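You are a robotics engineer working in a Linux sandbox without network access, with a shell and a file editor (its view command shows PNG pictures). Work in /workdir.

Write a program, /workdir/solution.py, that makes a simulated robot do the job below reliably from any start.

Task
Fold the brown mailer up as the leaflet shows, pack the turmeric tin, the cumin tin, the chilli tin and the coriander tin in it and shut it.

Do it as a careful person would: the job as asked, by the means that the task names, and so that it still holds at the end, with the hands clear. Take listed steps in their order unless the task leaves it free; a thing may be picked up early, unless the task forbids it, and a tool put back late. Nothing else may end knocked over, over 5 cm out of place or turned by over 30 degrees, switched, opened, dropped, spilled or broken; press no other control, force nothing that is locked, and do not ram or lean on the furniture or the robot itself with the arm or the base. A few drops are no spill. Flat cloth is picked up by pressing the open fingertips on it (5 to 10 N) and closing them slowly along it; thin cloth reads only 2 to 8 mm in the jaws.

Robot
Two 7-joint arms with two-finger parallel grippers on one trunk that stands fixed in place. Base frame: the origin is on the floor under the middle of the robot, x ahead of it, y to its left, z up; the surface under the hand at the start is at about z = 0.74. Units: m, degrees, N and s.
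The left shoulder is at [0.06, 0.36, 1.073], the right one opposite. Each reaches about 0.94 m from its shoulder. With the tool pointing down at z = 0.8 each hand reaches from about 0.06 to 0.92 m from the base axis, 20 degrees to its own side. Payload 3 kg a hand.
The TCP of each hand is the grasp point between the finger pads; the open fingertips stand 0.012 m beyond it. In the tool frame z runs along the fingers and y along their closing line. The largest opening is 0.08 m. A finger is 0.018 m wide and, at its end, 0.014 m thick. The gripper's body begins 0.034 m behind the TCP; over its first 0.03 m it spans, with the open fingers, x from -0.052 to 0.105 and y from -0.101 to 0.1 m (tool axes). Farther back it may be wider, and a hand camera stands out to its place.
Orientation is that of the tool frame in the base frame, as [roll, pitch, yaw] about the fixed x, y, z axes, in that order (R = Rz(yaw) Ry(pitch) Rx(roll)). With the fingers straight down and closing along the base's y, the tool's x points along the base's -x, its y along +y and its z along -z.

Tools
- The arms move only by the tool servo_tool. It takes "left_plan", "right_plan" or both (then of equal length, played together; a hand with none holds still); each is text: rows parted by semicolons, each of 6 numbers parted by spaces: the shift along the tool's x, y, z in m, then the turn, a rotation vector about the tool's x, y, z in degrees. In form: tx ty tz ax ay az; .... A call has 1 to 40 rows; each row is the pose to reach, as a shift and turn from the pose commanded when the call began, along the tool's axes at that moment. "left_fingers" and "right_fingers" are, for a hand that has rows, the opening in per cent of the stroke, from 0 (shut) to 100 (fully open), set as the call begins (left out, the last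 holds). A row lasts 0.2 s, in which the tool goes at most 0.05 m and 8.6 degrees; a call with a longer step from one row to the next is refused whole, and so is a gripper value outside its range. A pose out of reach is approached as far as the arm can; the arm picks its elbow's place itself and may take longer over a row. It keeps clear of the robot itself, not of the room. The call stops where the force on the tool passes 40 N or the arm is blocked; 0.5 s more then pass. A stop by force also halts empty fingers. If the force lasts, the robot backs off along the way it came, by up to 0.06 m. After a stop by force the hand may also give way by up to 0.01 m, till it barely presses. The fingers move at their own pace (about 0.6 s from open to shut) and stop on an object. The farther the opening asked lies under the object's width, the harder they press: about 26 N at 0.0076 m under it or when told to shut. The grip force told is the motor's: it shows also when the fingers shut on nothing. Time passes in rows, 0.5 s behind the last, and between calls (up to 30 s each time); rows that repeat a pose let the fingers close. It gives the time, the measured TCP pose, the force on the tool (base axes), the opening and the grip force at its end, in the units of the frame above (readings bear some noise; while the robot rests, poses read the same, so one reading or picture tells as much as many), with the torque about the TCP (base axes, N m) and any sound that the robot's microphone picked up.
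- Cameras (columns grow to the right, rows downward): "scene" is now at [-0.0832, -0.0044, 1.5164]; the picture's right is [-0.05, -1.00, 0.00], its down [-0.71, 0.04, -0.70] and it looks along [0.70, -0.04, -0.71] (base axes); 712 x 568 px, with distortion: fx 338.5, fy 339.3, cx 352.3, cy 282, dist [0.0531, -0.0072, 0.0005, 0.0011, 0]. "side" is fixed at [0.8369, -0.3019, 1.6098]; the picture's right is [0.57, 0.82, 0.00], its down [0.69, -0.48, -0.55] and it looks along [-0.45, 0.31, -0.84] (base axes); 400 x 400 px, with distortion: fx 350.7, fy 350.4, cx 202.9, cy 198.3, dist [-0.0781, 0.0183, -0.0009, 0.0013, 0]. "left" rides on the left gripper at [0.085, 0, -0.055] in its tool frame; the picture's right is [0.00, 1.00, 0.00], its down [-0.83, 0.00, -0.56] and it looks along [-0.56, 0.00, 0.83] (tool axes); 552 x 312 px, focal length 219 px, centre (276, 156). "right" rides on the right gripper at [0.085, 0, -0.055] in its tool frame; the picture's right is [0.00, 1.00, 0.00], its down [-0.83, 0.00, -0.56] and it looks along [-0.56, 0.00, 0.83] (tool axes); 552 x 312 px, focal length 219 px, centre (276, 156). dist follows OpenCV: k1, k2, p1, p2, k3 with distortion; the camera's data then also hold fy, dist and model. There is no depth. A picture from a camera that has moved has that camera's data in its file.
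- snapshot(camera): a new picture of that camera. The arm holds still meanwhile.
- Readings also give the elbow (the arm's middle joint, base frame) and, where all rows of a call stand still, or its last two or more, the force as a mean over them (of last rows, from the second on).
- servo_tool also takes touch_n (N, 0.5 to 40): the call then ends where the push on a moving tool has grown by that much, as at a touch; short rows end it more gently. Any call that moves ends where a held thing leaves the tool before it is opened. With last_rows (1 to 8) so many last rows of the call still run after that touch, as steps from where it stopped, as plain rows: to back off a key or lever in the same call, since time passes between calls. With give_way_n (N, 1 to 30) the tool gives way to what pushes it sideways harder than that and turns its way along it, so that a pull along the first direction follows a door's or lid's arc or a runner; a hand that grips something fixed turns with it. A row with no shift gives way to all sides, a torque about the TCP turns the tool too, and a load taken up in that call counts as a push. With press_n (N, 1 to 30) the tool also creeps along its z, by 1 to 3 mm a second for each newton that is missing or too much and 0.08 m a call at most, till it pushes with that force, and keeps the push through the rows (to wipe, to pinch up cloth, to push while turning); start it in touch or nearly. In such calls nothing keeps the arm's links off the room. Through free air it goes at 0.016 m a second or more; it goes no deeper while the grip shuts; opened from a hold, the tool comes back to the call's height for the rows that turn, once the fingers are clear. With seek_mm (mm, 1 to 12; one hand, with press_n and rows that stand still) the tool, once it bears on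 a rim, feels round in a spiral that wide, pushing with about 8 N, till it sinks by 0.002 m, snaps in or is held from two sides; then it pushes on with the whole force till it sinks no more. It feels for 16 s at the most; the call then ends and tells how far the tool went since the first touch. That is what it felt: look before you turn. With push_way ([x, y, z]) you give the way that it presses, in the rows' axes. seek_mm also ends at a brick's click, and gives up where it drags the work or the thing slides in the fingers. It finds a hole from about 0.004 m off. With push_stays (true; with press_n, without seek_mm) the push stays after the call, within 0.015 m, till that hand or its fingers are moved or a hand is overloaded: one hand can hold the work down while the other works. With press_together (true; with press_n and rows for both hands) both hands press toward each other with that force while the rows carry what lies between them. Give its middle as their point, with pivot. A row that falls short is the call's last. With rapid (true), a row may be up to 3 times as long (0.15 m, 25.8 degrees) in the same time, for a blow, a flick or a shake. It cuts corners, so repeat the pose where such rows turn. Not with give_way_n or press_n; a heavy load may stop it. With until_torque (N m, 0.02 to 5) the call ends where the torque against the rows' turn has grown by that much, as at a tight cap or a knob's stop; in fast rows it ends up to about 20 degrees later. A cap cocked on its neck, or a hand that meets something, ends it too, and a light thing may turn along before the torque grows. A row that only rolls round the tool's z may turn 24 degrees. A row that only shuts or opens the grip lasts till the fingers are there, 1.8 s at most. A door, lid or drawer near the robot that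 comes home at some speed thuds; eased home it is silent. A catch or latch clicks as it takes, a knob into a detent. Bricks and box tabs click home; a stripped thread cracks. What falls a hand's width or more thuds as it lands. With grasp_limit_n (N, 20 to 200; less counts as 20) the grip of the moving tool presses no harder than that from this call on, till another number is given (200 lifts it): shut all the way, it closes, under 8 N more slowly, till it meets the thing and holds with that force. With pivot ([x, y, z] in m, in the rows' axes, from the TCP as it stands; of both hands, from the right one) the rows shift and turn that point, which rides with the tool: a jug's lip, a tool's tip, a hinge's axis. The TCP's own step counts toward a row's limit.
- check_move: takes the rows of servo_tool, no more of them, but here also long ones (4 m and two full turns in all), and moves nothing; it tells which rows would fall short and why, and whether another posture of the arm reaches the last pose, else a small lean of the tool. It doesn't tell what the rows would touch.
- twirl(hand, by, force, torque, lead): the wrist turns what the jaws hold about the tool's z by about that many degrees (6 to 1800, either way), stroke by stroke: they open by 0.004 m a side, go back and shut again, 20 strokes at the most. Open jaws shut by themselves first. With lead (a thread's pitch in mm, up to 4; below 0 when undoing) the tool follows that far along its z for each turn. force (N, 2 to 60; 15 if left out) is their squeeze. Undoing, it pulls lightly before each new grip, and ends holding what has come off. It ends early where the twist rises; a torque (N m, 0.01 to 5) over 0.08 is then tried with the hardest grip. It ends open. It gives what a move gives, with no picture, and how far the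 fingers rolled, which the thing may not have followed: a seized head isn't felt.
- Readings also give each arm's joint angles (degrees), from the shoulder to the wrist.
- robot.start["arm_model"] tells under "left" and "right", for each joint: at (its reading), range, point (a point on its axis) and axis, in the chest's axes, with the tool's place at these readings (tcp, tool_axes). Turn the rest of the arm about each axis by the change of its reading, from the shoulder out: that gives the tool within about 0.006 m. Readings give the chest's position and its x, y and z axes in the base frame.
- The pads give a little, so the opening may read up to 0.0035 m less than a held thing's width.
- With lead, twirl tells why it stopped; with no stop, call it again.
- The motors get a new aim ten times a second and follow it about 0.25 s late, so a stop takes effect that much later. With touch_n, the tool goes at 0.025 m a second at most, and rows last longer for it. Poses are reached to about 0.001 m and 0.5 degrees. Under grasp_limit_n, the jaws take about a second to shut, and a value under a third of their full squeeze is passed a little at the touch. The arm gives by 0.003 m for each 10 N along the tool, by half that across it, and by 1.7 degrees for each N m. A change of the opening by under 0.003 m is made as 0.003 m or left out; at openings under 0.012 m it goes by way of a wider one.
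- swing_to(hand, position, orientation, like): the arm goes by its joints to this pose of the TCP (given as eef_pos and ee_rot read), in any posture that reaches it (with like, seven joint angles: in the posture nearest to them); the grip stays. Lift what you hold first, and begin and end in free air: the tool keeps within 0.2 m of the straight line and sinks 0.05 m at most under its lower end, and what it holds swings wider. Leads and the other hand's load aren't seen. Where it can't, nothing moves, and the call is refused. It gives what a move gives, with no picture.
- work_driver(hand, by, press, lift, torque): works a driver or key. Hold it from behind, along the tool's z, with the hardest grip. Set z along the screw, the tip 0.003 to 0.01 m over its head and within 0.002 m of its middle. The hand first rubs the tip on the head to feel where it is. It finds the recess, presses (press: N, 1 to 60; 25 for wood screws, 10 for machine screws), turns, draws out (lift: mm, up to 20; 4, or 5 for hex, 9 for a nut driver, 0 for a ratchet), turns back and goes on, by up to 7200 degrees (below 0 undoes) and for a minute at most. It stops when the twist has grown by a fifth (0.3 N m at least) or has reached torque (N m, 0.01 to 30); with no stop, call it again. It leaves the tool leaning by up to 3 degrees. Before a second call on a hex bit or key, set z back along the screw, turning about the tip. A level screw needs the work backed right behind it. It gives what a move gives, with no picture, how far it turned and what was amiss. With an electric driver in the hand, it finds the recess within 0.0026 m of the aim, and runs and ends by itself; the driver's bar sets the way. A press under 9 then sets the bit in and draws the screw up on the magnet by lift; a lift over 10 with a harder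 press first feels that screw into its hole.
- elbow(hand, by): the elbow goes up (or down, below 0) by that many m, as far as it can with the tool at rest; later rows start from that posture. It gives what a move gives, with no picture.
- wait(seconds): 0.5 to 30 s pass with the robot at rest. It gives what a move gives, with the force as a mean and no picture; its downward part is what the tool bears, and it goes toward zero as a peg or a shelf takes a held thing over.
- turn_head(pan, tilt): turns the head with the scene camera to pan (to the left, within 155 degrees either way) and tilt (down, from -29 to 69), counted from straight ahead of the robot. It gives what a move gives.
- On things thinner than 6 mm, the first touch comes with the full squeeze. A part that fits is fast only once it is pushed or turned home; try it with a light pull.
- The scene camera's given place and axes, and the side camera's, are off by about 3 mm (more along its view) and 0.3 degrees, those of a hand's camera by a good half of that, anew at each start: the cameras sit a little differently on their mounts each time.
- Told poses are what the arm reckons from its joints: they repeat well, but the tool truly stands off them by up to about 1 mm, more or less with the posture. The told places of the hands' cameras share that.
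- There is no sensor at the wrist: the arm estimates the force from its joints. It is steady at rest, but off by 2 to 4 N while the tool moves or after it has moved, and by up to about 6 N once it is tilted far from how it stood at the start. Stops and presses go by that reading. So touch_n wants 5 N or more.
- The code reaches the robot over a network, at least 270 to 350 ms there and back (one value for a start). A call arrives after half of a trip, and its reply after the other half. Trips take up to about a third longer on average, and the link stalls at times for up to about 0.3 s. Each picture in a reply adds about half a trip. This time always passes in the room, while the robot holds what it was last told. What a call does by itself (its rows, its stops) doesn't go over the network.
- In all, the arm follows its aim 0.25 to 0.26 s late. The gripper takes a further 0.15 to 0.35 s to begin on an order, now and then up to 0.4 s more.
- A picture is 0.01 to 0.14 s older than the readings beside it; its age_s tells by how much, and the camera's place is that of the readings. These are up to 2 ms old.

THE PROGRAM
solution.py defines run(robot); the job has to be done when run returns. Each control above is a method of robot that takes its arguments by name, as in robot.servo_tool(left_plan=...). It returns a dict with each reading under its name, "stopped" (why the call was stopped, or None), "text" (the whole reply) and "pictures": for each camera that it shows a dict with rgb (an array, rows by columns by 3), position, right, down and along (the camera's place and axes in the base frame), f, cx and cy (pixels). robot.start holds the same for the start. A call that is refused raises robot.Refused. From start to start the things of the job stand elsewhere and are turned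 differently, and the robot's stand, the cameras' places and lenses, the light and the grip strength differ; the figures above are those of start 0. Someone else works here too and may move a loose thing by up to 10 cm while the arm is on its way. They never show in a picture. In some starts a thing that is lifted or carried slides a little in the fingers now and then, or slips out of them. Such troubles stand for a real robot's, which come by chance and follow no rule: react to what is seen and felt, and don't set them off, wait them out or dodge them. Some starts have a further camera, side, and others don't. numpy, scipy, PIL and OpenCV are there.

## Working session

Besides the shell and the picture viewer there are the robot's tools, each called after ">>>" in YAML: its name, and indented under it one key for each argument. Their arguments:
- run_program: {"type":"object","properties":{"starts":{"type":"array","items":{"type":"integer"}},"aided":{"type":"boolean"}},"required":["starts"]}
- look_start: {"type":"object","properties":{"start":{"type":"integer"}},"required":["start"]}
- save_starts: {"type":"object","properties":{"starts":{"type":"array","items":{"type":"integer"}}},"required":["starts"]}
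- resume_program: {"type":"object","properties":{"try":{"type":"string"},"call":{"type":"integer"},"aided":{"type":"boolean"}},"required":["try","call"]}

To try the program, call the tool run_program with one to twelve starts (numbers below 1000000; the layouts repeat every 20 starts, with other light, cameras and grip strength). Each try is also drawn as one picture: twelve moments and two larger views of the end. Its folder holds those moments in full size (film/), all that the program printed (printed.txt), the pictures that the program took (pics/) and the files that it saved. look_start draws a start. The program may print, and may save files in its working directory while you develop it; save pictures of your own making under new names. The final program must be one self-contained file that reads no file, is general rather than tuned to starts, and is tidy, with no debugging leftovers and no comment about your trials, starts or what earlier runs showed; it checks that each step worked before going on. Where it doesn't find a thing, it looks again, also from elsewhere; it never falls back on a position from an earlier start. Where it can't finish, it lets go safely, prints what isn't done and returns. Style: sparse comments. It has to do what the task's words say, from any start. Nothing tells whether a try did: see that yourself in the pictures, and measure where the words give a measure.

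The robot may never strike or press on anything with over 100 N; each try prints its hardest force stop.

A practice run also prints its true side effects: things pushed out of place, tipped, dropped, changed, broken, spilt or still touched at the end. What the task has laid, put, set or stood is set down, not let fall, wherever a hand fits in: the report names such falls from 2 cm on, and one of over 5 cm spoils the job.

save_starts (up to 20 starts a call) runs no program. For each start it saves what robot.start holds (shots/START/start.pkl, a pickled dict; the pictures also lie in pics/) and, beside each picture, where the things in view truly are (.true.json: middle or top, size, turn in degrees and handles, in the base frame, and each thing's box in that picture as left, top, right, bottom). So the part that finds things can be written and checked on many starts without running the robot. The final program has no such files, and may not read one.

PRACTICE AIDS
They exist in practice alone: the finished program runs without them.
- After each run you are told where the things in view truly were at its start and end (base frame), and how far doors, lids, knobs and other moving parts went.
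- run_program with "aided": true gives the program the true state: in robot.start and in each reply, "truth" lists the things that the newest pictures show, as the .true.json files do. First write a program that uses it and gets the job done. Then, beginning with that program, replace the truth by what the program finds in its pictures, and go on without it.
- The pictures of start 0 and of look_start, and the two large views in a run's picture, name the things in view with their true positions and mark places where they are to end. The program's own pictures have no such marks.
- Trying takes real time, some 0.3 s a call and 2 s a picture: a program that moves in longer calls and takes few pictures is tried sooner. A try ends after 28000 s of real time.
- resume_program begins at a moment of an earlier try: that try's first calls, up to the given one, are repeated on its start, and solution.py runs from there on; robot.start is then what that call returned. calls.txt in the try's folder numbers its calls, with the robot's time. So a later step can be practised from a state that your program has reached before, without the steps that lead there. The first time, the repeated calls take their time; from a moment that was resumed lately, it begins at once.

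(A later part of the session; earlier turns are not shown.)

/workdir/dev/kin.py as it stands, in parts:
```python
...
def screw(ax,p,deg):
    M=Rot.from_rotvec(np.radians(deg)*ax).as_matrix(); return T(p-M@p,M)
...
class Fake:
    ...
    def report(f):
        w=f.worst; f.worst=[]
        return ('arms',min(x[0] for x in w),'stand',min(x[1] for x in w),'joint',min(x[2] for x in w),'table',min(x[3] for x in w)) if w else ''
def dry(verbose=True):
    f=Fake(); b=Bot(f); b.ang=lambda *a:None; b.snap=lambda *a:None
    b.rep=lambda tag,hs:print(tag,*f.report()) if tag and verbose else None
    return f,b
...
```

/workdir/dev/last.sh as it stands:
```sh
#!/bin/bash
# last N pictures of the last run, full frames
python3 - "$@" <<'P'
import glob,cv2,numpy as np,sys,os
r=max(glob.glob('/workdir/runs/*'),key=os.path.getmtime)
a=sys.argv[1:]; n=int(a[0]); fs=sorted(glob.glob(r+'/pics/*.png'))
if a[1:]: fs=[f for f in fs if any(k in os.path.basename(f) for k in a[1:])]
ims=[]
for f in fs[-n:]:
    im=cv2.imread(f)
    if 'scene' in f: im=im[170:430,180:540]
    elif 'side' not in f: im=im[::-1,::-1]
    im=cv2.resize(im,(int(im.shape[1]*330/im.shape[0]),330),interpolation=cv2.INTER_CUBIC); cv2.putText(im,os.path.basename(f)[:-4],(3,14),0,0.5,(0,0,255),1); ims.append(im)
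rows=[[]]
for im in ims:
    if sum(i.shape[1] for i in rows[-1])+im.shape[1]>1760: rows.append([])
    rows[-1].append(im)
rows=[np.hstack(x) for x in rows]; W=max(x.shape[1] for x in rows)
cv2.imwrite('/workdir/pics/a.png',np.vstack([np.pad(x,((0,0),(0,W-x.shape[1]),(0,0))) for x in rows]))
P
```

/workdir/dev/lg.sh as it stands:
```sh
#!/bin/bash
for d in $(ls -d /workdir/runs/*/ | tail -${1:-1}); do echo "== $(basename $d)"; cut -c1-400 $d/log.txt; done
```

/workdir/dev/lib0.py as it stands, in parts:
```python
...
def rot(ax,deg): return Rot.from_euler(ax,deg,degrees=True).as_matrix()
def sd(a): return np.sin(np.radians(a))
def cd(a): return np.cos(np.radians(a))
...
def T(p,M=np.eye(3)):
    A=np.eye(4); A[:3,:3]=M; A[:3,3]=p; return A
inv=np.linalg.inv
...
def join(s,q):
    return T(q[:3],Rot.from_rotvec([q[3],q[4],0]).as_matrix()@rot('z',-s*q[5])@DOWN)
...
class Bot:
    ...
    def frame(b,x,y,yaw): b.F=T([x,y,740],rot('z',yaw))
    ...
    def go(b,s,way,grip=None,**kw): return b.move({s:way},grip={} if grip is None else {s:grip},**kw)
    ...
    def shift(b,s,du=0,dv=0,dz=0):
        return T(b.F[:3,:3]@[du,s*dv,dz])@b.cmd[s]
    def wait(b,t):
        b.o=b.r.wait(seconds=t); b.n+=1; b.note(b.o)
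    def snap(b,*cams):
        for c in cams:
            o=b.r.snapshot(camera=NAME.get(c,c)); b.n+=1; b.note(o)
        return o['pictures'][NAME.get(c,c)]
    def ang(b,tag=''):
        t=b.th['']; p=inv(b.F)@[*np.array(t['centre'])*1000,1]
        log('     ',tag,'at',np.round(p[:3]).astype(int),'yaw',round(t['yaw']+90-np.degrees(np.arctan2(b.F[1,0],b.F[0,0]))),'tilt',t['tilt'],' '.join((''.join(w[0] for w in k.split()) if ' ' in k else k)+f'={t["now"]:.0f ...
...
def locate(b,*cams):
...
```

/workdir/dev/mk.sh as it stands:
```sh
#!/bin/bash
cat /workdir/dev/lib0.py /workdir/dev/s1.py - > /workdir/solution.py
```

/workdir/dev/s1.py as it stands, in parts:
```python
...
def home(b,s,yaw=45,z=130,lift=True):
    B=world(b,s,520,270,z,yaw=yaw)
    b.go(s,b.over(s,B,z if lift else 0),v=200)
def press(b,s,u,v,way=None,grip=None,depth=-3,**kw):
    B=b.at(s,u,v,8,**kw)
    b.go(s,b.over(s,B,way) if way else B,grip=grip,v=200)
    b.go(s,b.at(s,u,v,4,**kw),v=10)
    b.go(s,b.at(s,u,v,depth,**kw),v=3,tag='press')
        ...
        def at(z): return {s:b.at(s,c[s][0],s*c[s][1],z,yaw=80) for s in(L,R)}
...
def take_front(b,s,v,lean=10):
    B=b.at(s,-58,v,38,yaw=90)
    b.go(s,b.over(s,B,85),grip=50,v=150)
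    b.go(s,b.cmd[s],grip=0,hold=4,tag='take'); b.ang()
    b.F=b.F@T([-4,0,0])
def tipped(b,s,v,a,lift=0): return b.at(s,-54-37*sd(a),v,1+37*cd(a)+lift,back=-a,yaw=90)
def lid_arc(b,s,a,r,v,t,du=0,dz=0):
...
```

```bash
cd /workdir; cat dev/kin.py; echo ------; cat dev/util.py; echo -----; cat dev/show.py; ls runs/022_start8; cat runs/022_start8/log.txt | cut -c1-260; ls shots/0 shots/0/pics; nproc; free -g
```

```text
import numpy as np,pickle
from scipy.spatial.transform import Rotation as Rot
exec(open('/workdir/dev/lib0.py').read().replace("LOG=open('log.txt','w')","import sys; LOG=sys.stdout"))
AM=pickle.load(open('/workdir/shots/7/start.pkl','rb'))['arm_model']
def screw(ax,p,deg):
    M=Rot.from_rotvec(np.radians(deg)*ax).as_matrix(); return T(p-M@p,M)
class Arm:
    def __init__(a,s):
        m=AM[NAME[s]]; a.s=s; a.q0=np.array(m['at']); a.rng=np.array(m['range'])
        a.ax=np.array(m['axis']); a.ax/=np.linalg.norm(a.ax,axis=1)[:,None]
        a.p=np.array(m['point'])*1000+[0,0,1073]
        a.tool=T(np.array(m['tcp'])*1000+[0,0,1073],Rot.from_matrix(np.array(m['tool_axes']).T).as_matrix())
        p,ax=a.p,a.ax.copy(); S=[]; ax[4]*=-s
        def cap(l,n,A,B,r):
            for t in np.linspace(0,1,max(2,int(np.linalg.norm(B-A)/20)+1)): S.append((l,n,A+(B-A)*t,r))
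        b=-s*ax[5]*np.sign(ax[5][1])
        cap(2,'upper',p[1],p[2],58); cap(3,'elbow',p[3]-ax[3]*50,p[3]+ax[3]*50,58)
        cap(4,'fore',p[4]-ax[4]*384,p[4]-ax[4]*210,56)
        cap(4,'fore2',p[4]-ax[4]*200+b*40,p[4]-ax[4]*60+b*85,36)
        cap(4,'bulge',p[4]+b*40,p[4]+b*85,46)
        cap(5,'l6',p[4]-b*5,p[6]+[0,0,107],46)
        cap(5,'l6top',p[6]+[0,0,150],p[6]+[0,0,80],44)
        cap(6,'l7',p[6]+[0,0,80],p[6]+[0,0,40],44)
        W=lambda *x:(a.tool@[*x,1])[:3]
        cap(6,'knob',W(0,-s*0,-135),W(0,-70,-135),22)
        for z in(-54,-80): cap(6,'body',W(0,-81,z),W(0,81,z),21)
        cap(6,'box',W(-38,0,-56),W(-38,0,-66),17); cap(6,'cam',W(93,0,-65),W(93,0,-65),19); cap(6,'brk',W(30,0,-92),W(80,0,-72),7)
        a.S=S; a.l=np.array([x[0] for x in S]); a.c=np.array([[*x[2],1] for x in S]); a.r=np.array([x[3] for x in S])
    def fk(a,q):
        M=np.eye(4); Ms=[]; J=[]
        for i in range(7):
            J.append((M[:3,:3]@a.ax[i],(M@[*a.p[i],1])[:3]))
            M=M@screw(a.ax[i],a.p[i],q[i]-a.q0[i]); Ms.append(M)
        E=M@a.tool
        return E,np.array(Ms),np.array([[*np.cross(w,E[:3,3]-p)/1000,*w] for w,p in J]).T
    def spheres(a,q):
        return np.einsum('nij,nj->ni',a.fk(q)[1][a.l],a.c)[:,:3]
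    def ik(a,q,B,null=None):
        q=np.array(q,float)
        for _ in range(200):
            E,_,J=a.fk(q); e=np.r_[(B-E)[:3,3]/1000,Rot.from_matrix(B[:3,:3]@E[:3,:3].T).as_rotvec()]
            Jp=J.T@inv(J@J.T+1e-5*np.eye(6)); d=Jp@e
            if null is not None: d+=(np.eye(7)-Jp@J)@np.radians(null-q)*.2
            q+=np.degrees(d*min(1,.1/max(abs(d).max(),1e-9)))
            if abs(d).max()<3e-4: break
        return q
ARM={s:Arm(s) for s in(L,R)}
def clear(ql,qr):
    A,B=ARM[L],ARM[R]; d=np.linalg.norm(A.spheres(ql)[:,None]-B.spheres(qr)[None],axis=2)-A.r[:,None]-B.r[None]
    i,j=np.unravel_index(d.argmin(),d.shape); return round(d.min()),A.S[i][1],B.S[j][1]
if __name__=='__main__':
    for tag,ql,qr in [('blk',[17.3,30.8,11.9,128.3,0.4,34.9,-154.7],[18.4,-3.7,17.1,149.4,-26.9,22.2,60.6]),
      ('blk',[16.3,28.6,14.1,133.5,0.1,31.5,-152.4],[-65.1,-38.4,131.8,140.3,56.3,14.6,22.0]),
      ('touch',[22.7,9.2,13.8,139.7,-2.4,31.2,-51.3],[-2.4,14.9,40.6,136.0,-16.4,33.3,-39.1]),
      ('ok',[28.4,5.9,5.2,143.7,-1.3,30.4,34.6],[-25.9,9.4,57.1,144.2,-16.4,32.0,45.0]),
      ('ok',[14.0,7.9,22.1,144.5,29.8,21.1,-81.4],[-10.2,19.5,49.9,133.4,-25.6,36.0,-30.9]),
      ('blk?',[5.7,8.8,30.1,143.8,63.2,22.5,-113.5],[-9.6,20.1,50.0,132.3,-26.3,38.1,-29.8]),
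      ('touch',[13.3,7.9,22.9,144.4,29.0,21.1,-80.5],[-6.3,17.1,45.3,139.3,1.8,18.9,-55.0])]:
        print(tag,clear(ql,qr),ARM[L].fk(ql)[0][:3,3],ARM[R].fk(qr)[0][:3,3])
    print(ARM[L].ax,ARM[L].rng)
def stand(s,q):
    A=ARM[s]; c=A.spheres(q); k=A.l>=3
    d=np.linalg.norm(np.maximum(0,np.c_[c[k,0]-155,c[k,2]-740]),axis=1)-A.r[k]
    return round(d.min())
def table(s,q):
    A=ARM[s]; c=A.spheres(q); d=c[:,2]-740-A.r; i=d.argmin(); return round(d[i]),A.S[i][1]
def margin(s,q):
    d=np.minimum(q-ARM[s].rng[:,0],ARM[s].rng[:,1]-q); return round(d.min()),int(d.argmin())+1
class Fake:
    def __init__(f,null=0):
        f.q={s:ARM[s].q0.copy() for s in(L,R)}; f.c={s:ARM[s].fk(f.q[s])[0] for s in(L,R)}; f.start=f.out(); f.worst=[]
    def out(f):
        o=dict(time=0,stopped=None,text='',pictures={})
        for s in(L,R):
            n=NAME[s]; o.update({n+'_eef_pos':f.c[s][:3,3]/1000,n+'_ee_rot':Rot.from_matrix(f.c[s][:3,:3]).as_euler('xyz',degrees=True),n+'_width':0,n+'_force':np.zeros(3),n+'_joint angles':f.q[s].round(1)})
        return o
    def servo_tool(f,**a):
        P={s:[np.array(r.split(),float) for r in a[NAME[s]+'_plan'].split(';')] for s in(L,R) if NAME[s]+'_plan' in a}; c0=dict(f.c)
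        for i in range(len(list(P.values())[0])):
            for s in P:
                f.c[s]=c0[s]@T(P[s][i][:3]*1000,Rot.from_rotvec(P[s][i][3:],degrees=True).as_matrix()); f.q[s]=ARM[s].ik(f.q[s],f.c[s])
            f.worst.append((clear(f.q[L],f.q[R]),min(stand(s,f.q[s]) for s in P),min(margin(s,f.q[s])+(NAME[s][0],) for s in P),min(table(s,f.q[s]) for s in P)))
        return f.out()
    def swing_to(f,hand,position,orientation,like=None):
        s=L if hand=='left' else R; f.c[s]=T(np.array(position)*1000,Rot.from_euler('xyz',orientation,degrees=True).as_matrix())
        f.q[s]=ARM[s].ik(like,f.c[s],np.array(like,float)); return f.out()
    def wait(f,seconds): return f.out()
    def report(f):
        w=f.worst; f.worst=[]
        return ('arms',min(x[0] for x in w),'stand',min(x[1] for x in w),'joint',min(x[2] for x in w),'table',min(x[3] for x in w)) if w else ''
def dry(verbose=True):
    f=Fake(); b=Bot(f); b.ang=lambda *a:None; b.snap=lambda *a:None
    b.rep=lambda tag,hs:print(tag,*f.report()) if tag and verbose else None
    return f,b
def family(s,B,q=None):
    A=ARM[s]; E=A.fk(A.q0)[0]; q=A.q0
    mid=join(s,np.r_[560,s*100,950,0,0,split(s,B)[5]/2])
    for X,Y in((E,mid),(mid,B)):
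        p,r=split(s,X),split(s,Y)
        for t in np.linspace(0,1,8): q=A.ik(q,join(s,p+(r-p)*t))
    out=[q]
    for sg in(1,-1):
        x=q; prev=None
        for _ in range(14):
            n=np.linalg.svd(A.fk(x)[2])[2][-1]
            if prev is None: n*=sg*np.sign(n[0]-n[2]+1e-9)
            elif n@prev<0: n=-n
            prev=n; x=A.ik(x+n*14,B)
            out=out+[x] if sg>0 else [x]+out
    return out
def elbow(s,q): return (ARM[s].fk(q)[1][2]@[*ARM[s].p[3],1])[:3]
------
import json,cv2,numpy as np
def load(path):
    p=json.load(open(path.replace('.png','.json')))
    p={k:(np.array(v) if isinstance(v,list) else v) for k,v in p.items()}
    p['rgb']=cv2.imread(path)[:,:,::-1].copy()
    return p
def project(p,P):
    d=np.asarray(P)-p['position']
    z=d@p['along']; x=d@p['right']/z; y=d@p['down']/z
    if 'dist' in p:
        k1,k2,p1,p2,k3=p['dist']; r=x*x+y*y; g=1+r*(k1+r*(k2+r*k3))
        x,y=x*g+2*p1*x*y+p2*(r+2*x*x),y*g+p1*(r+2*y*y)+2*p2*x*y
    return np.stack([p['cx']+p['f']*x,p['cy']+p.get('fy',p['f'])*y],-1)
import glob
def truth(s):
    th={}
    for f in sorted(glob.glob(f'/workdir/shots/{s}/pics/*.true.json')):
        d=json.load(open(f))
        for t in (d if isinstance(d,list) else d['things']):
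            if t['name']=='leaflet':
                if abs(t['yaw']+90)<40: th['L']=t
            else: th[t['name']]=t
    return th
def ortho(p,xr,yr,z=0.74,s=1000):
    X,Y=np.meshgrid(np.arange(xr[1],xr[0],-1/s),np.arange(yr[1],yr[0],-1/s),indexing='ij')
    q=project(p,np.stack([X,Y,X*0+z],-1)).astype(np.float32)
    return cv2.remap(np.ascontiguousarray(p['rgb'][:,:,::-1]),q[...,0],q[...,1],cv2.INTER_LINEAR)
-----
import sys,glob,os,cv2,numpy as np
# show.py [run] cams/pattern : montage of the pictures of the last run
runs=sorted(glob.glob('/workdir/runs/*'),key=os.path.getmtime)
a=sys.argv[1:]
run=runs[-1]
if a and a[0].startswith('@'): run=sorted(glob.glob('/workdir/runs/'+a.pop(0)[1:]+'*'))[0]
sel=a
fs=[f for f in sorted(glob.glob(run+'/pics/*.png')) if not os.path.basename(f).startswith('000')]
if sel and ':' in sel[0]:
    i,j=sel.pop(0).split(':'); fs=fs[int(i) if i else None:int(j) if j else None]
if sel: fs=[f for f in fs if any(s in os.path.basename(f) for s in sel)]
ims=[]
for f in fs:
    im=cv2.imread(f)
    if 'scene' in f: im=cv2.resize(im[250:406,190:466],(552,312),interpolation=cv2.INTER_CUBIC)
    elif 'side' in f: im=cv2.resize(im[130:286,80:356],(552,312),interpolation=cv2.INTER_CUBIC)
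    else: im=im[::-1,::-1].copy()
    cv2.putText(im,os.path.basename(f)[:-4],(3,14),0,0.5,(0,0,255),1); ims.append(im)
c=2 if len(ims)<=4 else 3
while len(ims)%c: ims.append(np.zeros_like(ims[0]))
cv2.imwrite('/workdir/pics/a.png',np.vstack([np.hstack(ims[i:i+c]) for i in range(0,len(ims),c)]))
print(run,len(fs))
calls.txt
film.png
log.txt
printed.txt
solution.py
frame 360.0 -59.3 15.5
       at [0 0 1] yaw 0 tilt 0 
[11] tin t=16 r F[ 0 -1  0] w38.7  
[20] tin t=32 l F[-1  1  1] w38.7  
[29] tin t=49 l F[0 1 0] w0.0  
[39] drag t=72 l F[-2  1 10] w0.0 r F[  3 -10  11] w0.0  
frame 336.3 17.0 3.5
       at [0 0 2] yaw 0 tilt 0 
[47] drag t=84 l F[ 0 -4 10] w0.0 r F[ 4 -6 10] w0.0  
frame 319.3 71.0 -4.6
       at [0 0 2] yaw 0 tilt 0 
[55] down t=98 r F[-1 -1  2] w0.0  
[58] press t=107 l F[-6  3 26] w79.8  
[59] under t=109 r F[-2 -1  1] w0.0  
[60] 10 t=110 r F[-2 -2 -3] w0.0  
       at [1 0 1] yaw 0 tilt 0 fw=9
[61] 25 t=112 r F[-4 -3 -3] w0.0  
       at [ 2 -1  1] yaw 1 tilt 0 fw=24
[62] 50 t=114 r F[-5 -3 -1] w0.0  
       at [ 2 -1  1] yaw 1 tilt 0 fw=49
[63] top t=117 r F[-3 -3  4] w0.0  
       at [ 2 -1  1] yaw 1 tilt 0 fw=132
[65] off t=152 r F[ 2 -1  0] w0.0  
       at [ 3 -1  1] yaw 1 tilt 0 fw=79
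frame 321.1 70.1 -4.3
       at [0 0 2] yaw 0 tilt 0 
[72] take t=169 l F[-1  1  6] w2.6  
       at [-4  0  2] yaw 0 tilt 0 fw=90
[73] moved t=171 l F[-1  2  4] w2.6  
       at [0 0 2] yaw 0 tilt 0 fw=90
[74] tip10 t=173 l F[-5  9 24] w2.6  
       at [0 0 2] yaw 0 tilt 0 fw=80
[0.558, 0.053, 0.741]
[76] tip18 t=176 l F[0 1 4] w2.6  
       at [0 0 2] yaw 0 tilt 0 fw=72
[0.558, 0.053, 0.741]
[78] tip26 t=178 l F[-1  1  6] w2.6  
       at [0 1 2] yaw 0 tilt 0 fw=64
[0.558, 0.053, 0.741]
shots/0:
pics
start.pkl

shots/0/pics:
000_left.json
000_left.png
000_left.true.json
000_right.json
000_right.png
000_right.true.json
000_scene.json
000_scene.png
000_scene.true.json
000_side.json
000_side.png
000_side.true.json
2
               total        used        free      shared  buff/cache   available
Mem:               3           0           3           0           0           3
Swap:              0           0           0
```

View /workdir/start0/pics/000_scene.png

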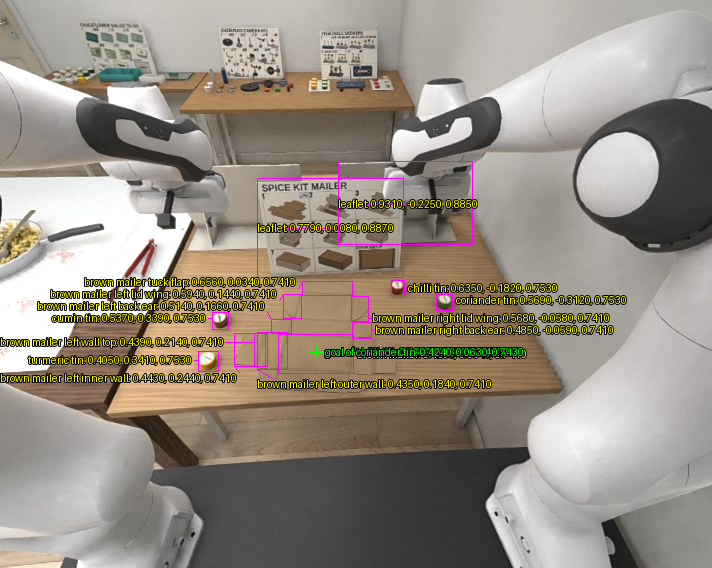

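View /workdir/start0/pics/000_side.png

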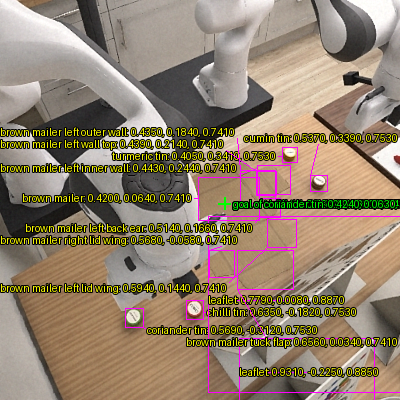

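```bash
cd /workdir; cut -c1-110 runs/022_start8/calls.txt | sed -n '64,76p'
python3 - <<'P'
s=open('dev/s1.py').read()
s=s[:s.index('def tipped')]
s+='''def tilted(b,s,v,beta,th=90):
    k=th+beta-90
    return b.at(s,54-108*cd(beta)+37*sd(k),v,1.3+108*sd(beta)+37*cd(k),back=k,yaw=90)
def prebend(b,xe,top=60):
    take_front(b,L,65)
    b.frame(xe+115,0,0)
    b.go(L,tilted(b,L,65,0),v=50,tag='moved'); b.ang()
    home(b,R,yaw=150,z=90)
    press(b,R,70,62,way=60,grip=0,back=15,out=10,yaw=180,tip=(9,14),depth=-4)
    for lo,hi in((5,20),(25,40),(45,top)):
        b.go(L,[tilted(b,L,65,a,max(75,90-a)) for a in range(lo,hi+1,5)],v=50,tag=f'b{hi}'); b.snap('side'); b.ang()
    b.wait(10)
    b.go(L,[tilted(b,L,65,a,78) for a in range(top-5,29,-5)],v=50,tag='back'); b.ang()
    b.go(R,[b.shift(R,dz=40),b.shift(R,du=40,dv=140,dz=100)],v=120)
    b.go(L,[tilted(b,L,65,a,max(78,90-a)) for a in range(25,-1,-5)],v=50,tag='down'); b.snap('side'); b.ang()
'''
open('dev/s1.py','w').write(s)
P
dev/mk.sh <<'E'
def main(b):
    locate(b,'side',L,R)
    prebend(b,234)
    b.snap('scene')
E
```

```text
64 148.1 s wait
65 151.5 s servo_tool
66 156.0 s servo_tool
67 157.9 s servo_tool
68 161.0 s servo_tool
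69 161.4 s snapshot
70 161.9 s snapshot
71 166.3 s servo_tool
72 168.7 s servo_tool
73 171.2 s servo_tool
74 173.3 s servo_tool
75 173.7 s snapshot
76 175.8 s servo_tool
```

>>> resume_program:
  try: "022_start8"
  call: 68
  aided: true

```text
start 8: the program ran to its end; ended at 212 s after 22 calls; force stops 0; side effects: kit front is still touched; picture: runs/023_start8/film.png
truly, at the start (base frame, m): brown mailer middle [0.36, -0.059, 0.741], turned -74.0 degrees; turmeric tin middle [0.498, 0.28, 0.753], turned 157.0 degrees; brown mailer inside top [0.363, -0.058, 0.743], turned -74.0 degrees; cumin tin middle [0.472, 0.191, 0.753], turned 104.0 degrees; chilli tin middle [0.506, -0.215, 0.753], turned -12.0 degrees; coriander tin middle [0.645, -0.335, 0.753], turned -128.0 degrees; brown mailer left lid wing middle [0.488, 0.083, 0.741], turned to 0.0 degrees (shut 90.0, open 0.0); brown mailer left back ear middle [0.406, 0.072, 0.741], turned to 0.0 degrees (shut 90.0, open 0.0); brown mailer tuck flap middle [0.589, 0.005, 0.741], turned to -0.0 degrees (shut 90.0, open 0.0); brown mailer right inner wall middle [0.409, -0.235, 0.741], turned to 0.0 degrees (shut 90.0, open 0.0); leaflet middle [0.735, -0.014, 0.887], turned -89.0 degrees; brown mailer lid middle [0.515, -0.016, 0.741], turned to -0.0 degrees (shut 90.0, open 0.0); brown mailer left inner wall middle [0.311, 0.116, 0.741], turned to 0.0 degrees (shut 90.0, open 0.0); brown mailer right wall top middle [0.401, -0.205, 0.741], turned to 0.0 degrees (shut 90.0, open 0.0); brown mailer left wall top middle [0.319, 0.087, 0.741], turned to 0.0 degrees (shut 90.0, open 0.0); brown mailer right back ear middle [0.467, -0.147, 0.741], turned to 0.0 degrees (shut 90.0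, open 0.0)
truly, at the end (base frame, m): brown mailer middle [0.35, 0.0, 0.742], turned -90.0 degrees; turmeric tin middle [0.609, 0.29, 0.753], turned -158.0 degrees; brown mailer inside top [0.354, 0.0, 0.743], turned -90.0 degrees; cumin tin middle [0.555, 0.193, 0.753], turned 108.0 degrees; chilli tin middle [0.58, -0.289, 0.753], turned -27.0 degrees; coriander tin middle [0.645, -0.335, 0.753], turned -128.0 degrees; brown mailer left front ear middle [0.296, 0.114, 0.768], turned to 0.0 degrees (shut 90.0, open 0.0); brown mailer front wall middle [0.296, 0.0, 0.769], turned to 90.0 degrees (shut 90.0, open 0.0); brown mailer left outer wall middle [0.35, 0.121, 0.742], turned to 0.4 degrees (shut 90.0, open 0.0); brown mailer left wall top middle [0.349, 0.152, 0.742], turned to 0.1 degrees (shut 90.0, open 0.0); brown mailer right lid wing middle [0.5, -0.101, 0.792], turned to 0.6 degrees (shut 90.0, open 0.0); brown mailer left inner wall middle [0.349, 0.182, 0.742], turned to -0.0 degrees (shut 90.0, open 0.0); brown mailer right back ear middle [0.427, -0.113, 0.754], turned to 0.8 degrees (shut 90.0, open 0.0); brown mailer left back ear middle [0.427, 0.114, 0.754], turned to 0.3 degrees (shut 90.0, open 0.0); brown mailer back wall middle [0.428, 0.0, 0.754], turned to 27.7 degrees (shut 90.0, open 0.0); brown mailer right inner wall middle [0.351, -0.182, 0.743], turned to -0.0 degrees (shut 90.0, open 0.0)
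truly, parts that move: brown mailer left lid wing turns from 90 (shut) to 0 (open) degrees: 0 at the start, 0 to 0 on the way, 0 at the end; brown mailer left back ear turns from 90 (shut) to 0 (open) degrees: 0 at the start, 0 to 0.3 on the way, 0.3 at the end; brown mailer tuck flap turns from 90 (shut) to 0 (open) degrees: -0 at the start, -0 to -0 on the way, 0 at the end; brown mailer right inner wall turns from 90 (shut) to 0 (open) degrees: 0 at the start, 0 to 0 on the way, -0 at the end; brown mailer lid turns from 90 (shut) to 0 (open) degrees: -0 at the start, -0 to -0 on the way, 0 at the end; brown mailer left inner wall turns from 90 (shut) to 0 (open) degrees: 0 at the start, 0 to 0 on the way, -0 at the end; brown mailer right wall top turns from 90 (shut) to 0 (open) degrees: 0 at the start, 0 to 0.1 on the way, 0.1 at the end; brown mailer left wall top turns from 90 (shut) to 0 (open) degrees: 0 at the start, 0 to 0.1 on the way, 0.1 at the end
```

```bash
cd /workdir; dev/lg.sh; dev/last.sh 5
```

```text
== 023_start8
frame 321.1 70.1 -4.3
       at [0 0 2] yaw 0 tilt 0 
[5] take t=169 l F[ 0 -1  2] w2.9  
       at [-4  1  2] yaw 0 tilt 0 fw=90
[6] moved t=172 l F[-1 -1  0] w2.9  
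       at [1 0 2] yaw 0 tilt 0 fw=90
[10] press t=183 r F[-7 -3 22] w0.0 ERR[0.7 0.6 8.9] 0.3  
[11] b20 t=184 l F[ 3 -3 -3] w2.9  
       at [ 4  1 20] yaw 0 tilt 19 bw=19 fw=75 row=2
[13] b40 t=188 l F[-1  0 -3] w2.9  
       at [14  1 36] yaw 0 tilt 39 bw=39 fw=76 row=2
[15] b60 t=191 l F[-2 -1 -3] w2.9  
       at [28  1 48] yaw 0 tilt 58 bw=58 fw=77 row=2
[18] back t=205 l F[ 3  0 -2] w2.9  
       at [ 9  1 28] yaw 0 tilt 30 bw=29 fw=78 row=2
[20] down t=211 l F[0 1 1] w2.9  
       at [1 0 2] yaw 0 tilt 0 bw=28 fw=90
```

View /workdir/pics/a.png

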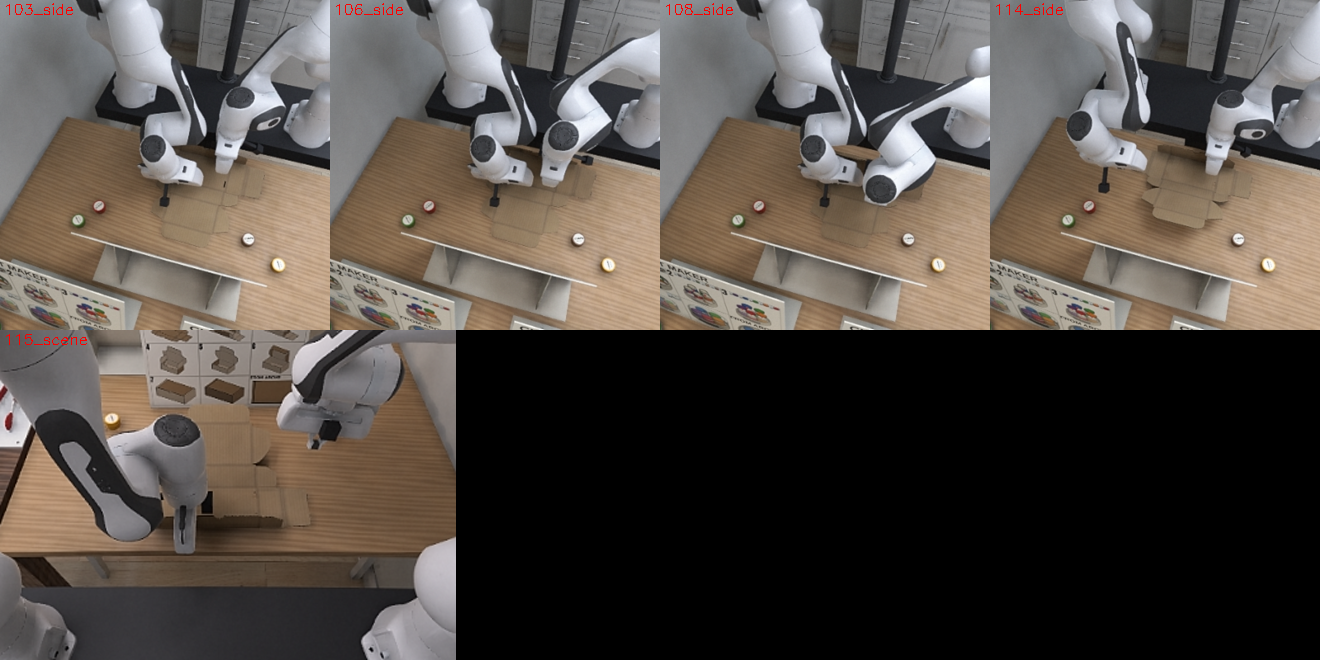

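```bash
cd /workdir
cat >> dev/s1.py <<'E'
def hold_side(b,s):
    press(b,s,0,178,way=70,grip=50,out=20,yaw=90,tip=(9,0),depth=-3)
def push_lid(b,s,a,r,v=-10,du=0,back=0):
    if a<90:
        return b.at(s,54+208.5*cd(a)+1.3+du,v,208.5*sd(a)-(208.5-r),tip=(9,0),back=back)
    return b.at(s,54+r*cd(a)+1.3*sd(a)+du,v,1.3+r*sd(a)-1.3*cd(a),tip=(9,0),back=back)
def raise_back(b,top=140):
    hold_side(b,R)
    b.go(L,b.cmd[L],grip=40,hold=2)
    b.go(L,[b.shift(L,dz=50),b.at(L,100,150,170,yaw=45),b.at(L,262,0,150)],grip=40,v=200)
    b.go(L,push_lid(b,L,28,188,du=14),grip=0,v=100,tag='behind'); b.ang()
    for lo,hi in((28,44),(52,68),(76,92),(100,116),(124,top)):
        b.go(L,[push_lid(b,L,a,188) for a in range(lo,hi+1,4)],v=70,tag=str(hi)); b.snap('side'); b.ang()
    b.wait(30); b.ang()
    b.go(L,[push_lid(b,L,a,188) for a in range(top-8,60,-8)],v=120,tag='off'); b.snap('side'); b.ang()
E
dev/mk.sh <<'E'
def main(b):
    b.frame(349,0,0)
    raise_back(b)
    b.snap('scene')
E
tail -3 runs/023_start8/calls.txt
```

```text
88 210.6 s servo_tool
89 211.0 s snapshot
90 211.5 s snapshot
```

>>> resume_program:
  try: "023_start8"
  call: 89
  aided: true

```text
start 8: the program ran to its end; ended at 238 s after 13 calls; force stops 0; side effects: kit right inner is still touched; kit flap is still touched; picture: runs/024_start8/film.png
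truly, at the start (base frame, m): brown mailer middle [0.36, -0.059, 0.741], turned -74.0 degrees; turmeric tin middle [0.498, 0.28, 0.753], turned 157.0 degrees; brown mailer inside top [0.363, -0.058, 0.743], turned -74.0 degrees; cumin tin middle [0.472, 0.191, 0.753], turned 104.0 degrees; chilli tin middle [0.506, -0.215, 0.753], turned -12.0 degrees; coriander tin middle [0.645, -0.335, 0.753], turned -128.0 degrees; brown mailer left lid wing middle [0.488, 0.083, 0.741], turned to 0.0 degrees (shut 90.0, open 0.0); brown mailer left back ear middle [0.406, 0.072, 0.741], turned to 0.0 degrees (shut 90.0, open 0.0); brown mailer tuck flap middle [0.589, 0.005, 0.741], turned to -0.0 degrees (shut 90.0, open 0.0); brown mailer right inner wall middle [0.409, -0.235, 0.741], turned to 0.0 degrees (shut 90.0, open 0.0); leaflet middle [0.735, -0.014, 0.887], turned -89.0 degrees; brown mailer lid middle [0.515, -0.016, 0.741], turned to -0.0 degrees (shut 90.0, open 0.0); brown mailer left inner wall middle [0.311, 0.116, 0.741], turned to 0.0 degrees (shut 90.0, open 0.0); brown mailer right wall top middle [0.401, -0.205, 0.741], turned to 0.0 degrees (shut 90.0, open 0.0); brown mailer left wall top middle [0.319, 0.087, 0.741], turned to 0.0 degrees (shut 90.0, open 0.0); brown mailer right back ear middle [0.467, -0.147, 0.741], turned to 0.0 degrees (shut 90.0, open 0.0)
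truly, at the end (base frame, m): brown mailer middle [0.349, 0.0, 0.742], turned -90.0 degrees; turmeric tin middle [0.609, 0.29, 0.753], turned -158.0 degrees; brown mailer inside top [0.353, 0.0, 0.743], turned -90.0 degrees; cumin tin middle [0.555, 0.193, 0.753], turned 108.0 degrees; chilli tin middle [0.58, -0.289, 0.753], turned -27.0 degrees; coriander tin middle [0.645, -0.335, 0.753], turned -128.0 degrees; brown mailer right inner wall middle [0.351, -0.182, 0.741], turned to 0.2 degrees (shut 90.0, open 0.0); brown mailer tuck flap middle [0.441, 0.001, 0.921], turned to 2.4 degrees (shut 90.0, open 0.0); brown mailer right wall top middle [0.35, -0.152, 0.741], turned to -0.2 degrees (shut 90.0, open 0.0); brown mailer right outer wall middle [0.35, -0.121, 0.742], turned to 0.0 degrees (shut 90.0, open 0.0); brown mailer right front ear middle [0.291, -0.114, 0.767], turned to 0.2 degrees (shut 90.0, open 0.0); brown mailer right back ear middle [0.412, -0.113, 0.766], turned to 0.8 degrees (shut 90.0, open 0.0); brown mailer lid middle [0.43, 0.001, 0.845], turned to 9.4 degrees (shut 90.0, open 0.0); brown mailer right lid wing middle [0.43, -0.101, 0.846], turned to 0.6 degrees (shut 90.0, open 0.0); brown mailer left lid wing middle [0.429, 0.103, 0.846], turned to 0.2 degrees (shut 90.0, open 0.0); brown mailer back wall middle [0.412, 0.001, 0.768], turned to 71.1 degrees (shut 90.0, open 0.0)
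truly, parts that move: brown mailer left lid wing turns from 90 (shut) to 0 (open) degrees: 0 at the start, 0 to 0.2 on the way, 0.2 at the end; brown mailer left back ear turns from 90 (shut) to 0 (open) degrees: 0 at the start, 0 to 0.3 on the way, 0.3 at the end; brown mailer tuck flap turns from 90 (shut) to 0 (open) degrees: -0 at the start, -0 to 2.4 on the way, 2.4 at the end; brown mailer right inner wall turns from 90 (shut) to 0 (open) degrees: 0 at the start, 0 to 0.2 on the way, 0.2 at the end; brown mailer lid turns from 90 (shut) to 0 (open) degrees: -0 at the start, -0 to 9.4 on the way, 9.4 at the end; brown mailer left inner wall turns from 90 (shut) to 0 (open) degrees: 0 at the start, 0 to 0 on the way, -0 at the end; brown mailer right wall top turns from 90 (shut) to 0 (open) degrees: 0 at the start, -0.2 to 0.1 on the way, -0.2 at the end; brown mailer left wall top turns from 90 (shut) to 0 (open) degrees: 0 at the start, 0 to 0.1 on the way, 0.1 at the end
```

```bash
cd /workdir; dev/lg.sh; dev/last.sh 7
```

```text
== 024_start8
[3] press t=220 r F[ 0 -1 20] w50.2  
[6] behind t=228 l F[0 1 1] w0.0  
       at [1 0 2] yaw 0 tilt 0 bw=28? fw=79?
[7] 44 t=230 l F[3 0 3] w0.0  
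       at [0 0 2] yaw 0 tilt 0 bw=28? fw=79? lid=4
[9] 68 t=234 l F[ 2 -1  0] w0.0  
       at [0 0 2] yaw 0 tilt 0 bw=61 fw=79? lid=9 tf=2
[11] 92 t=236 l F[1 0 0] w0.0 ERR[48.9  0.  -5.9] 0.6  
   !! ['left hand out of reach, approached as far as the arm can: row 5 (row 5: the arm would meet the other arm; short by 0.007 m and 0.0 degrees)', "left joints allow a turn about the tool's z of: [0.0, -40.0]"] [[1.3, 13.0, 42.2, 127.7, -13.6, 43.4, 52.9], [15.6, 20.0, 20.3, 152.2, 103.7, 9.8, -159.2]]
HALT
```

```bash
cd /workdir; cat > dev/d1.py <<'E'
import sys; sys.path.insert(0,'/workdir/dev')
from kin import *
exec(open('/workdir/dev/s1.py').read())
import itertools
for xe in (234,390):
  for out,v,y,dx in ((20,45,0,115),(10,45,0,115),(20,45,50,115),(20,45,0,150),(20,45,50,150),(20,20,80,150)):
    f,b=dry(False)
    b.frame(xe+dx,y,0); home(b,L,90); home(b,R,90); 
    b.go(L,tilted(b,L,65,0)); f.report()
    press(b,R,0,178,way=70,grip=50,out=out,yaw=90,tip=(9,0),depth=-3)
    b.go(L,[b.shift(L,dz=50),b.at(L,100,150,170,yaw=45),b.at(L,262,v,150)],grip=40,v=200)
    b.go(L,[push_lid(b,L,a,188,v=v) for a in range(28,145,4)])
    print(xe,out,v,y,dx,*f.report(),f.q[R].round())
E
python3 dev/d1.py
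```

```text
234 20 45 0 115 arms (39, 'body', 'bulge') stand 108 joint (13, 4, 'l') table (22, 'cam') [  12.   22.   23.  151.  106.    9. -163.]
234 10 45 0 115 arms (-11, 'body', 'bulge') stand 109 joint (10, 4, 'r') table (40, 'cam') [   0.   26.   39.  157.   65.   -9. -119.]
234 20 45 50 115 arms (37, 'body', 'bulge') stand 108 joint (6, 4, 'l') table (22, 'cam') [  14.   25.   28.  146.  109.    4. -160.]
234 20 45 0 150 arms (32, 'body', 'bulge') stand 139 joint (16, 4, 'l') table (22, 'cam') [   4.   25.   29.  148.   93.    6. -153.]
234 20 45 50 150 arms (29, 'body', 'bulge') stand 139 joint (10, 4, 'l') table (22, 'cam') [   1.   30.   38.  144.   91.   -1. -148.]
234 20 20 80 150 arms (2, 'body', 'bulge') stand 139 joint (8, 4, 'l') table (22, 'cam') [  -5.   36.   47.  144.   77.   -9. -134.]
390 20 45 0 115 arms (35, 'body', 'bulge') stand 230 joint (30, 4, 'r') table (22, 'cam') [  -3.   31.   25.  138.   42.    9. -114.]
390 10 45 0 115 arms (29, 'body', 'bulge') stand 230 joint (30, 4, 'r') table (40, 'cam') [  8.  29.  14. 139.  16.   9. -86.]
390 20 45 50 115 arms (44, 'body', 'bulge') stand 230 joint (26, 4, 'l') table (22, 'cam') [   1.   33.   26.  136.   37.    8. -104.]
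390 20 45 0 150 arms (40, 'body', 'bulge') stand 260 joint (24, 4, 'l') table (22, 'cam') [  -2.   33.   22.  133.   35.   13. -109.]
390 20 45 50 150 arms (49, 'body', 'bulge') stand 260 joint (30, 4, 'r') table (22, 'cam') [   2.   35.   23.  130.   31.   11. -100.]
390 20 20 80 150 arms (31, 'body', 'bulge') stand 260 joint (30, 4, 'r') table (22, 'cam') [  5.  37.  22. 128.  29.  11. -95.]
```

```bash
cd /workdir; cat > dev/d1.py <<'E'
import sys; sys.path.insert(0,'/workdir/dev')
from kin import *
exec(open('/workdir/dev/s1.py').read())
for xe in (234,390):
 for H in (L,R):
  for out,hv,v,y in ((20,178,45,0),(0,194,45,0),(0,194,20,0),(0,194,20,-40*H)):
    f,b=dry(False); P=-H
    b.frame(xe+115,y,0); home(b,L,90); home(b,R,90); 
    b.go(P,tilted(b,P,65,0)); f.report()
    press(b,H,0,hv,way=70,grip=50,out=out,yaw=90,tip=(9,0),depth=-3)
    b.go(P,[b.shift(P,dz=50),b.at(P,100,150,170,yaw=45),b.at(P,262,v,150)],grip=40,v=200)
    b.go(P,[push_lid(b,P,a,188,v=v) for a in range(28,145,4)])
    print(xe,H,out,hv,v,y,*f.report(),f.q[H].round())
E
python3 dev/d1.py
```

```text
234 1 20 178 45 0 arms (38, 'bulge', 'body') stand 108 joint (13, 4, 'r') table (22, 'cam') [  18.   21.   17.  151.  106.   11. -161.]
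234 1 0 194 45 0 arms (76, 'bulge', 'body') stand 109 joint (8, 4, 'l') table (42, 'body') [ 30.  20.  -1. 163. -10.  -2. -51.]
234 1 0 194 20 0 arms (52, 'bulge', 'body') stand 109 joint (8, 4, 'l') table (42, 'body') [ 30.  20.  -1. 163. -10.  -2. -51.]
234 1 0 194 20 -40 arms (59, 'l6top', 'body') stand 109 joint (8, 4, 'r') table (42, 'body') [ 33.  21.   0. 159. -12.   0. -44.]
234 -1 20 178 45 0 arms (39, 'body', 'bulge') stand 108 joint (13, 4, 'l') table (22, 'cam') [  12.   22.   23.  151.  106.    9. -163.]
234 -1 0 194 45 0 arms (84, 'body', 'l6') stand 109 joint (8, 4, 'r') table (42, 'body') [ 29.  20.  -2. 162. -18.  -2. -45.]
234 -1 0 194 20 0 arms (59, 'body', 'l6top') stand 109 joint (8, 4, 'r') table (42, 'body') [ 29.  20.  -2. 162. -18.  -2. -45.]
234 -1 0 194 20 40 arms (59, 'body', 'l6top') stand 109 joint (8, 4, 'l') table (42, 'body') [ 31.  21.   1. 159. -19.   1. -39.]
390 1 20 178 45 0 arms (32, 'bulge', 'body') stand 230 joint (30, 4, 'l') table (22, 'cam') [   2.   30.   21.  137.   49.   11. -119.]
390 1 0 194 45 0 arms (42, 'bulge', 'body') stand 230 joint (30, 4, 'l') table (42, 'body') [ 20.  28.   1. 139.  -2.  13. -67.]
390 1 0 194 20 0 arms (18, 'bulge', 'body') stand 230 joint (30, 4, 'l') table (42, 'body') [ 20.  28.   1. 139.  -2.  13. -67.]
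390 1 0 194 20 -40 arms (29, 'bulge', 'body') stand 230 joint (30, 4, 'l') table (42, 'body') [ 24.  30.   2. 135.  -3.  15. -62.]
390 -1 20 178 45 0 arms (35, 'body', 'bulge') stand 230 joint (30, 4, 'r') table (22, 'cam') [  -3.   31.   25.  138.   42.    9. -114.]
390 -1 0 194 45 0 arms (51, 'body', 'bulge') stand 230 joint (30, 4, 'r') table (42, 'body') [ 16.  29.   4. 138.  -8.  13. -63.]
390 -1 0 194 20 0 arms (27, 'body', 'bulge') stand 230 joint (30, 4, 'r') table (42, 'body') [ 16.  29.   4. 138.  -8.  13. -63.]
390 -1 0 194 20 40 arms (38, 'body', 'bulge') stand 230 joint (30, 4, 'l') table (42, 'body') [ 20.  30.   5. 135.  -9.  15. -58.]
```

```bash
cd /workdir; cat > dev/card.py <<'E'
# card model: panel sample points in the box frame, clearance to the hand's parts
import numpy as np,cv2
from kin import *
def fill(poly,step=3):
    poly=np.array(poly,float); lo,hi=poly.min(0),poly.max(0)
    P=[(x,y) for x in np.arange(lo[0],hi[0],step*2) for y in np.arange(lo[1],hi[1],step*2) if cv2.pointPolygonTest(poly.astype(np.float32),(float(x),float(y)),False)>=0]
    for a,c in zip(poly,np.roll(poly,1,0)): P+=list(np.linspace(a,c,int(np.linalg.norm(a-c)/2)+2))
    P=np.array(P); return np.c_[P,P[:,0]*0+1.3,P[:,0]*0+1]
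def rect(a,b,c,d): return [(a,c),(b,c),(b,d),(a,d)]
PAN={'base':(None,None,None,rect(-54,54,-93,93)),
 'fw':('base',(-54,0),(0,1),rect(-108.5,-54,-89,89)),'bw':('base',(54,0),(0,-1),rect(54,109,-89,89)),
 'lid':('bw',(109,0),(0,-1),rect(109,214,-82,82)),'tf':('lid',(214,0),(0,-1),rect(214,262.5,-77,77))}
for s,n in((1,'l'),(-1,'r')):
    m=lambda P:[(u,s*v) for u,v in P]
    ear=[(56.5,89),(56.5,138),(93,138),(107,124),(107,89)]
    PAN[n+'fe']=('fw',(0,s*89),(s,0),m([(-u,v) for u,v in ear])); PAN[n+'be']=('bw',(0,s*89),(s,0),m(ear))
    PAN[n+'ow']=('base',(0,s*93),(s,0),m(rect(-54,54,93,148))); PAN[n+'wt']=(n+'ow',(0,s*148),(s,0),m(rect(-52,52,148,154)))
    PAN[n+'iw']=(n+'wt',(0,s*154),(s,0),m(rect(-50,50,154,208)))
    PAN[n+'lw']=('lid',(0,s*82),(s,0),m([(112,82),(112,88),(125,101),(152,125),(165,128),(192,127),(205,86),(205,82)]))
PTS={k:fill(v[3]) for k,v in PAN.items()}
def frames(A,F=np.eye(4)):
    M={'base':F}
    for k,(par,p,ax,_) in PAN.items():
        if par: M[k]=M[par]@screw(np.array([*ax,0.]),np.array([*p,1.3]),A.get(k,0))
    return M
def box(P,lo,hi):
    d=np.maximum(np.array(lo)-P,P-np.array(hi)); return np.linalg.norm(np.maximum(d,0),axis=1)+np.minimum(d.max(1),0)
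def seg(P,a,c,r):
    a,c=np.array(a,float),np.array(c,float); t=np.clip((P-a)@(c-a)/max((c-a)@(c-a),1e-9),0,1); return np.linalg.norm(P-a-t[:,None]*(c-a),axis=1)-r
def parts(P,w):
    D={}
    for n,g in(('f+',1),('f-',-1)):
        Q=P*[1,g,1]; Q[:,1]-=w/2; sl=np.clip((-4-Q[:,2])*.5,0,12)
        d=np.c_[abs(Q[:,0])-9,np.maximum(-Q[:,1],Q[:,1]-14-sl),np.maximum(Q[:,2]-12.4,-34-Q[:,2])]
        D[n]=np.linalg.norm(np.maximum(d,0),axis=1)+np.minimum(d.max(1),0)
    D['body']=box(P,(-20,-101,-100),(20,101,-34)); D['box']=box(P,(-52,-15,-78),(-20,15,-42))
    D['cam']=np.minimum(seg(P,(93,0,-65),(93,0,-65),19),seg(P,(30,0,-92),(80,0,-72),7)); D['l7']=seg(P,(0,0,-145),(0,0,-210),46)
    return D
CORN=np.array([[x,y,z,1] for x in(-20,20) for y in(-101,101) for z in(-100,-34)]+[[-52,y,z,1] for y in(-15,15) for z in(-78,-42)])
def near(b,B,A,w=0,skip=(),F=None):
    """least gaps of the hand at B to the panels at angles A: {(part,panel):gap}"""
    M=frames(A,b.F if F is None else F); out={}
    for k in PAN:
        P=(PTS[k]@(inv(B)@M[k]).T)[:,:3]
        for n,d in parts(P,w).items():
            if not(n[0]=='f' and k in skip): out[n,k]=d.min()-1.3
    out['body','table']=(CORN@B.T)[:,2].min()-740; out['cam','table']=(B@[93,0,-65,1])[2]-19-740
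    out['f','table']=min((B@[x,y,12.4,1])[2] for x in(-9,9) for y in(-w/2-14,w/2+14))-740
    return out
def worst(o,n=3): return ' '.join(f'{a}/{c}:{d:.0f}' for (a,c),d in sorted(o.items(),key=lambda x:x[1])[:n])
E
cat > dev/d2.py <<'E'
import sys; sys.path.insert(0,'/workdir/dev')
from card import *
f,b=dry(False); b.frame(500,0,0)
def ear(b,s,end,e,wall,r,z,w=0,**k):
    # end=+1 back ear, -1 front ear; fingertip behind the ear's outer face
    W=T([54*end,0,1.3],rot('y',end*(90-wall)))
    d=np.array([-end*sd(e),s*cd(e),0]); n=np.array([end*cd(e),s*sd(e),0])
    M=b.F[:3,:3].T@b.at(s,0,0,0,**k)[:3,:3]; nt=M.T@W[:3,:3]@n
    h=9*abs(nt[0])+14*abs(nt[1])+1.3
    p=(W@[*(np.array([0,s*89,z])+r*d+h*n),1])[:3]
    return b.at(s,p[0],s*p[1],p[2],**k)
for e,out,back,yaw in((-15,35,0,-55),(0,35,0,-55),(30,35,-5,-50),(60,28,-10,-35),(90,20,-15,-15),(120,10,-20,0),(150,0,-20,0),(165,0,-15,0)):
    B=ear(b,L,1,e,79,34,28,out=out,back=back,yaw=yaw)
    o=near(b,B,dict(fw=90,bw=79,lid=4,lbe=max(e,0),lfe=0))
    print(e,(inv(b.F)@B@[0,0,12.4,1])[:3],worst(o,6))
E
python3 dev/d2.py
```

```text
-15 [ 84.2 117.4  23.9] f+/lbe:1 cam/llw:13 f-/lbe:14 f/table:15 body/llw:17 body/liw:17
0 [ 76.6 123.   25.4] f+/lbe:-4 f-/lbe:7 body/llw:15 f/table:17 body/liw:18 body/table:21
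30 [ 54.9 125.7  29.6] body/llw:-3 f+/lbe:1 f-/lbe:5 body/liw:16 f-/llw:16 body/table:17
60 [ 37.5 118.5  33. ] body/llw:-20 body/lid:-13 f-/lbe:1 f+/lbe:5 body/tf:8 f-/llw:19
90 [ 26.  105.6  35.3] f-/lbe:1 box/llw:5 f+/lbe:12 body/lid:13 body/llw:22 f-/bw:23
120 [22.4 86.2 36. ] f-/lbe:1 f+/lbe:12 box/llw:16 box/lid:17 cam/fw:23 cam/lfe:23
150 [29.9 67.  34.5] f-/lbe:0 f+/lbe:7 box/lid:9 box/llw:9 cam/fw:16 f+/bw:21
165 [38.6 59.5 32.8] box/lid:-5 f-/lbe:1 f+/lbe:4 box/llw:6 f+/bw:12 f-/bw:12
```

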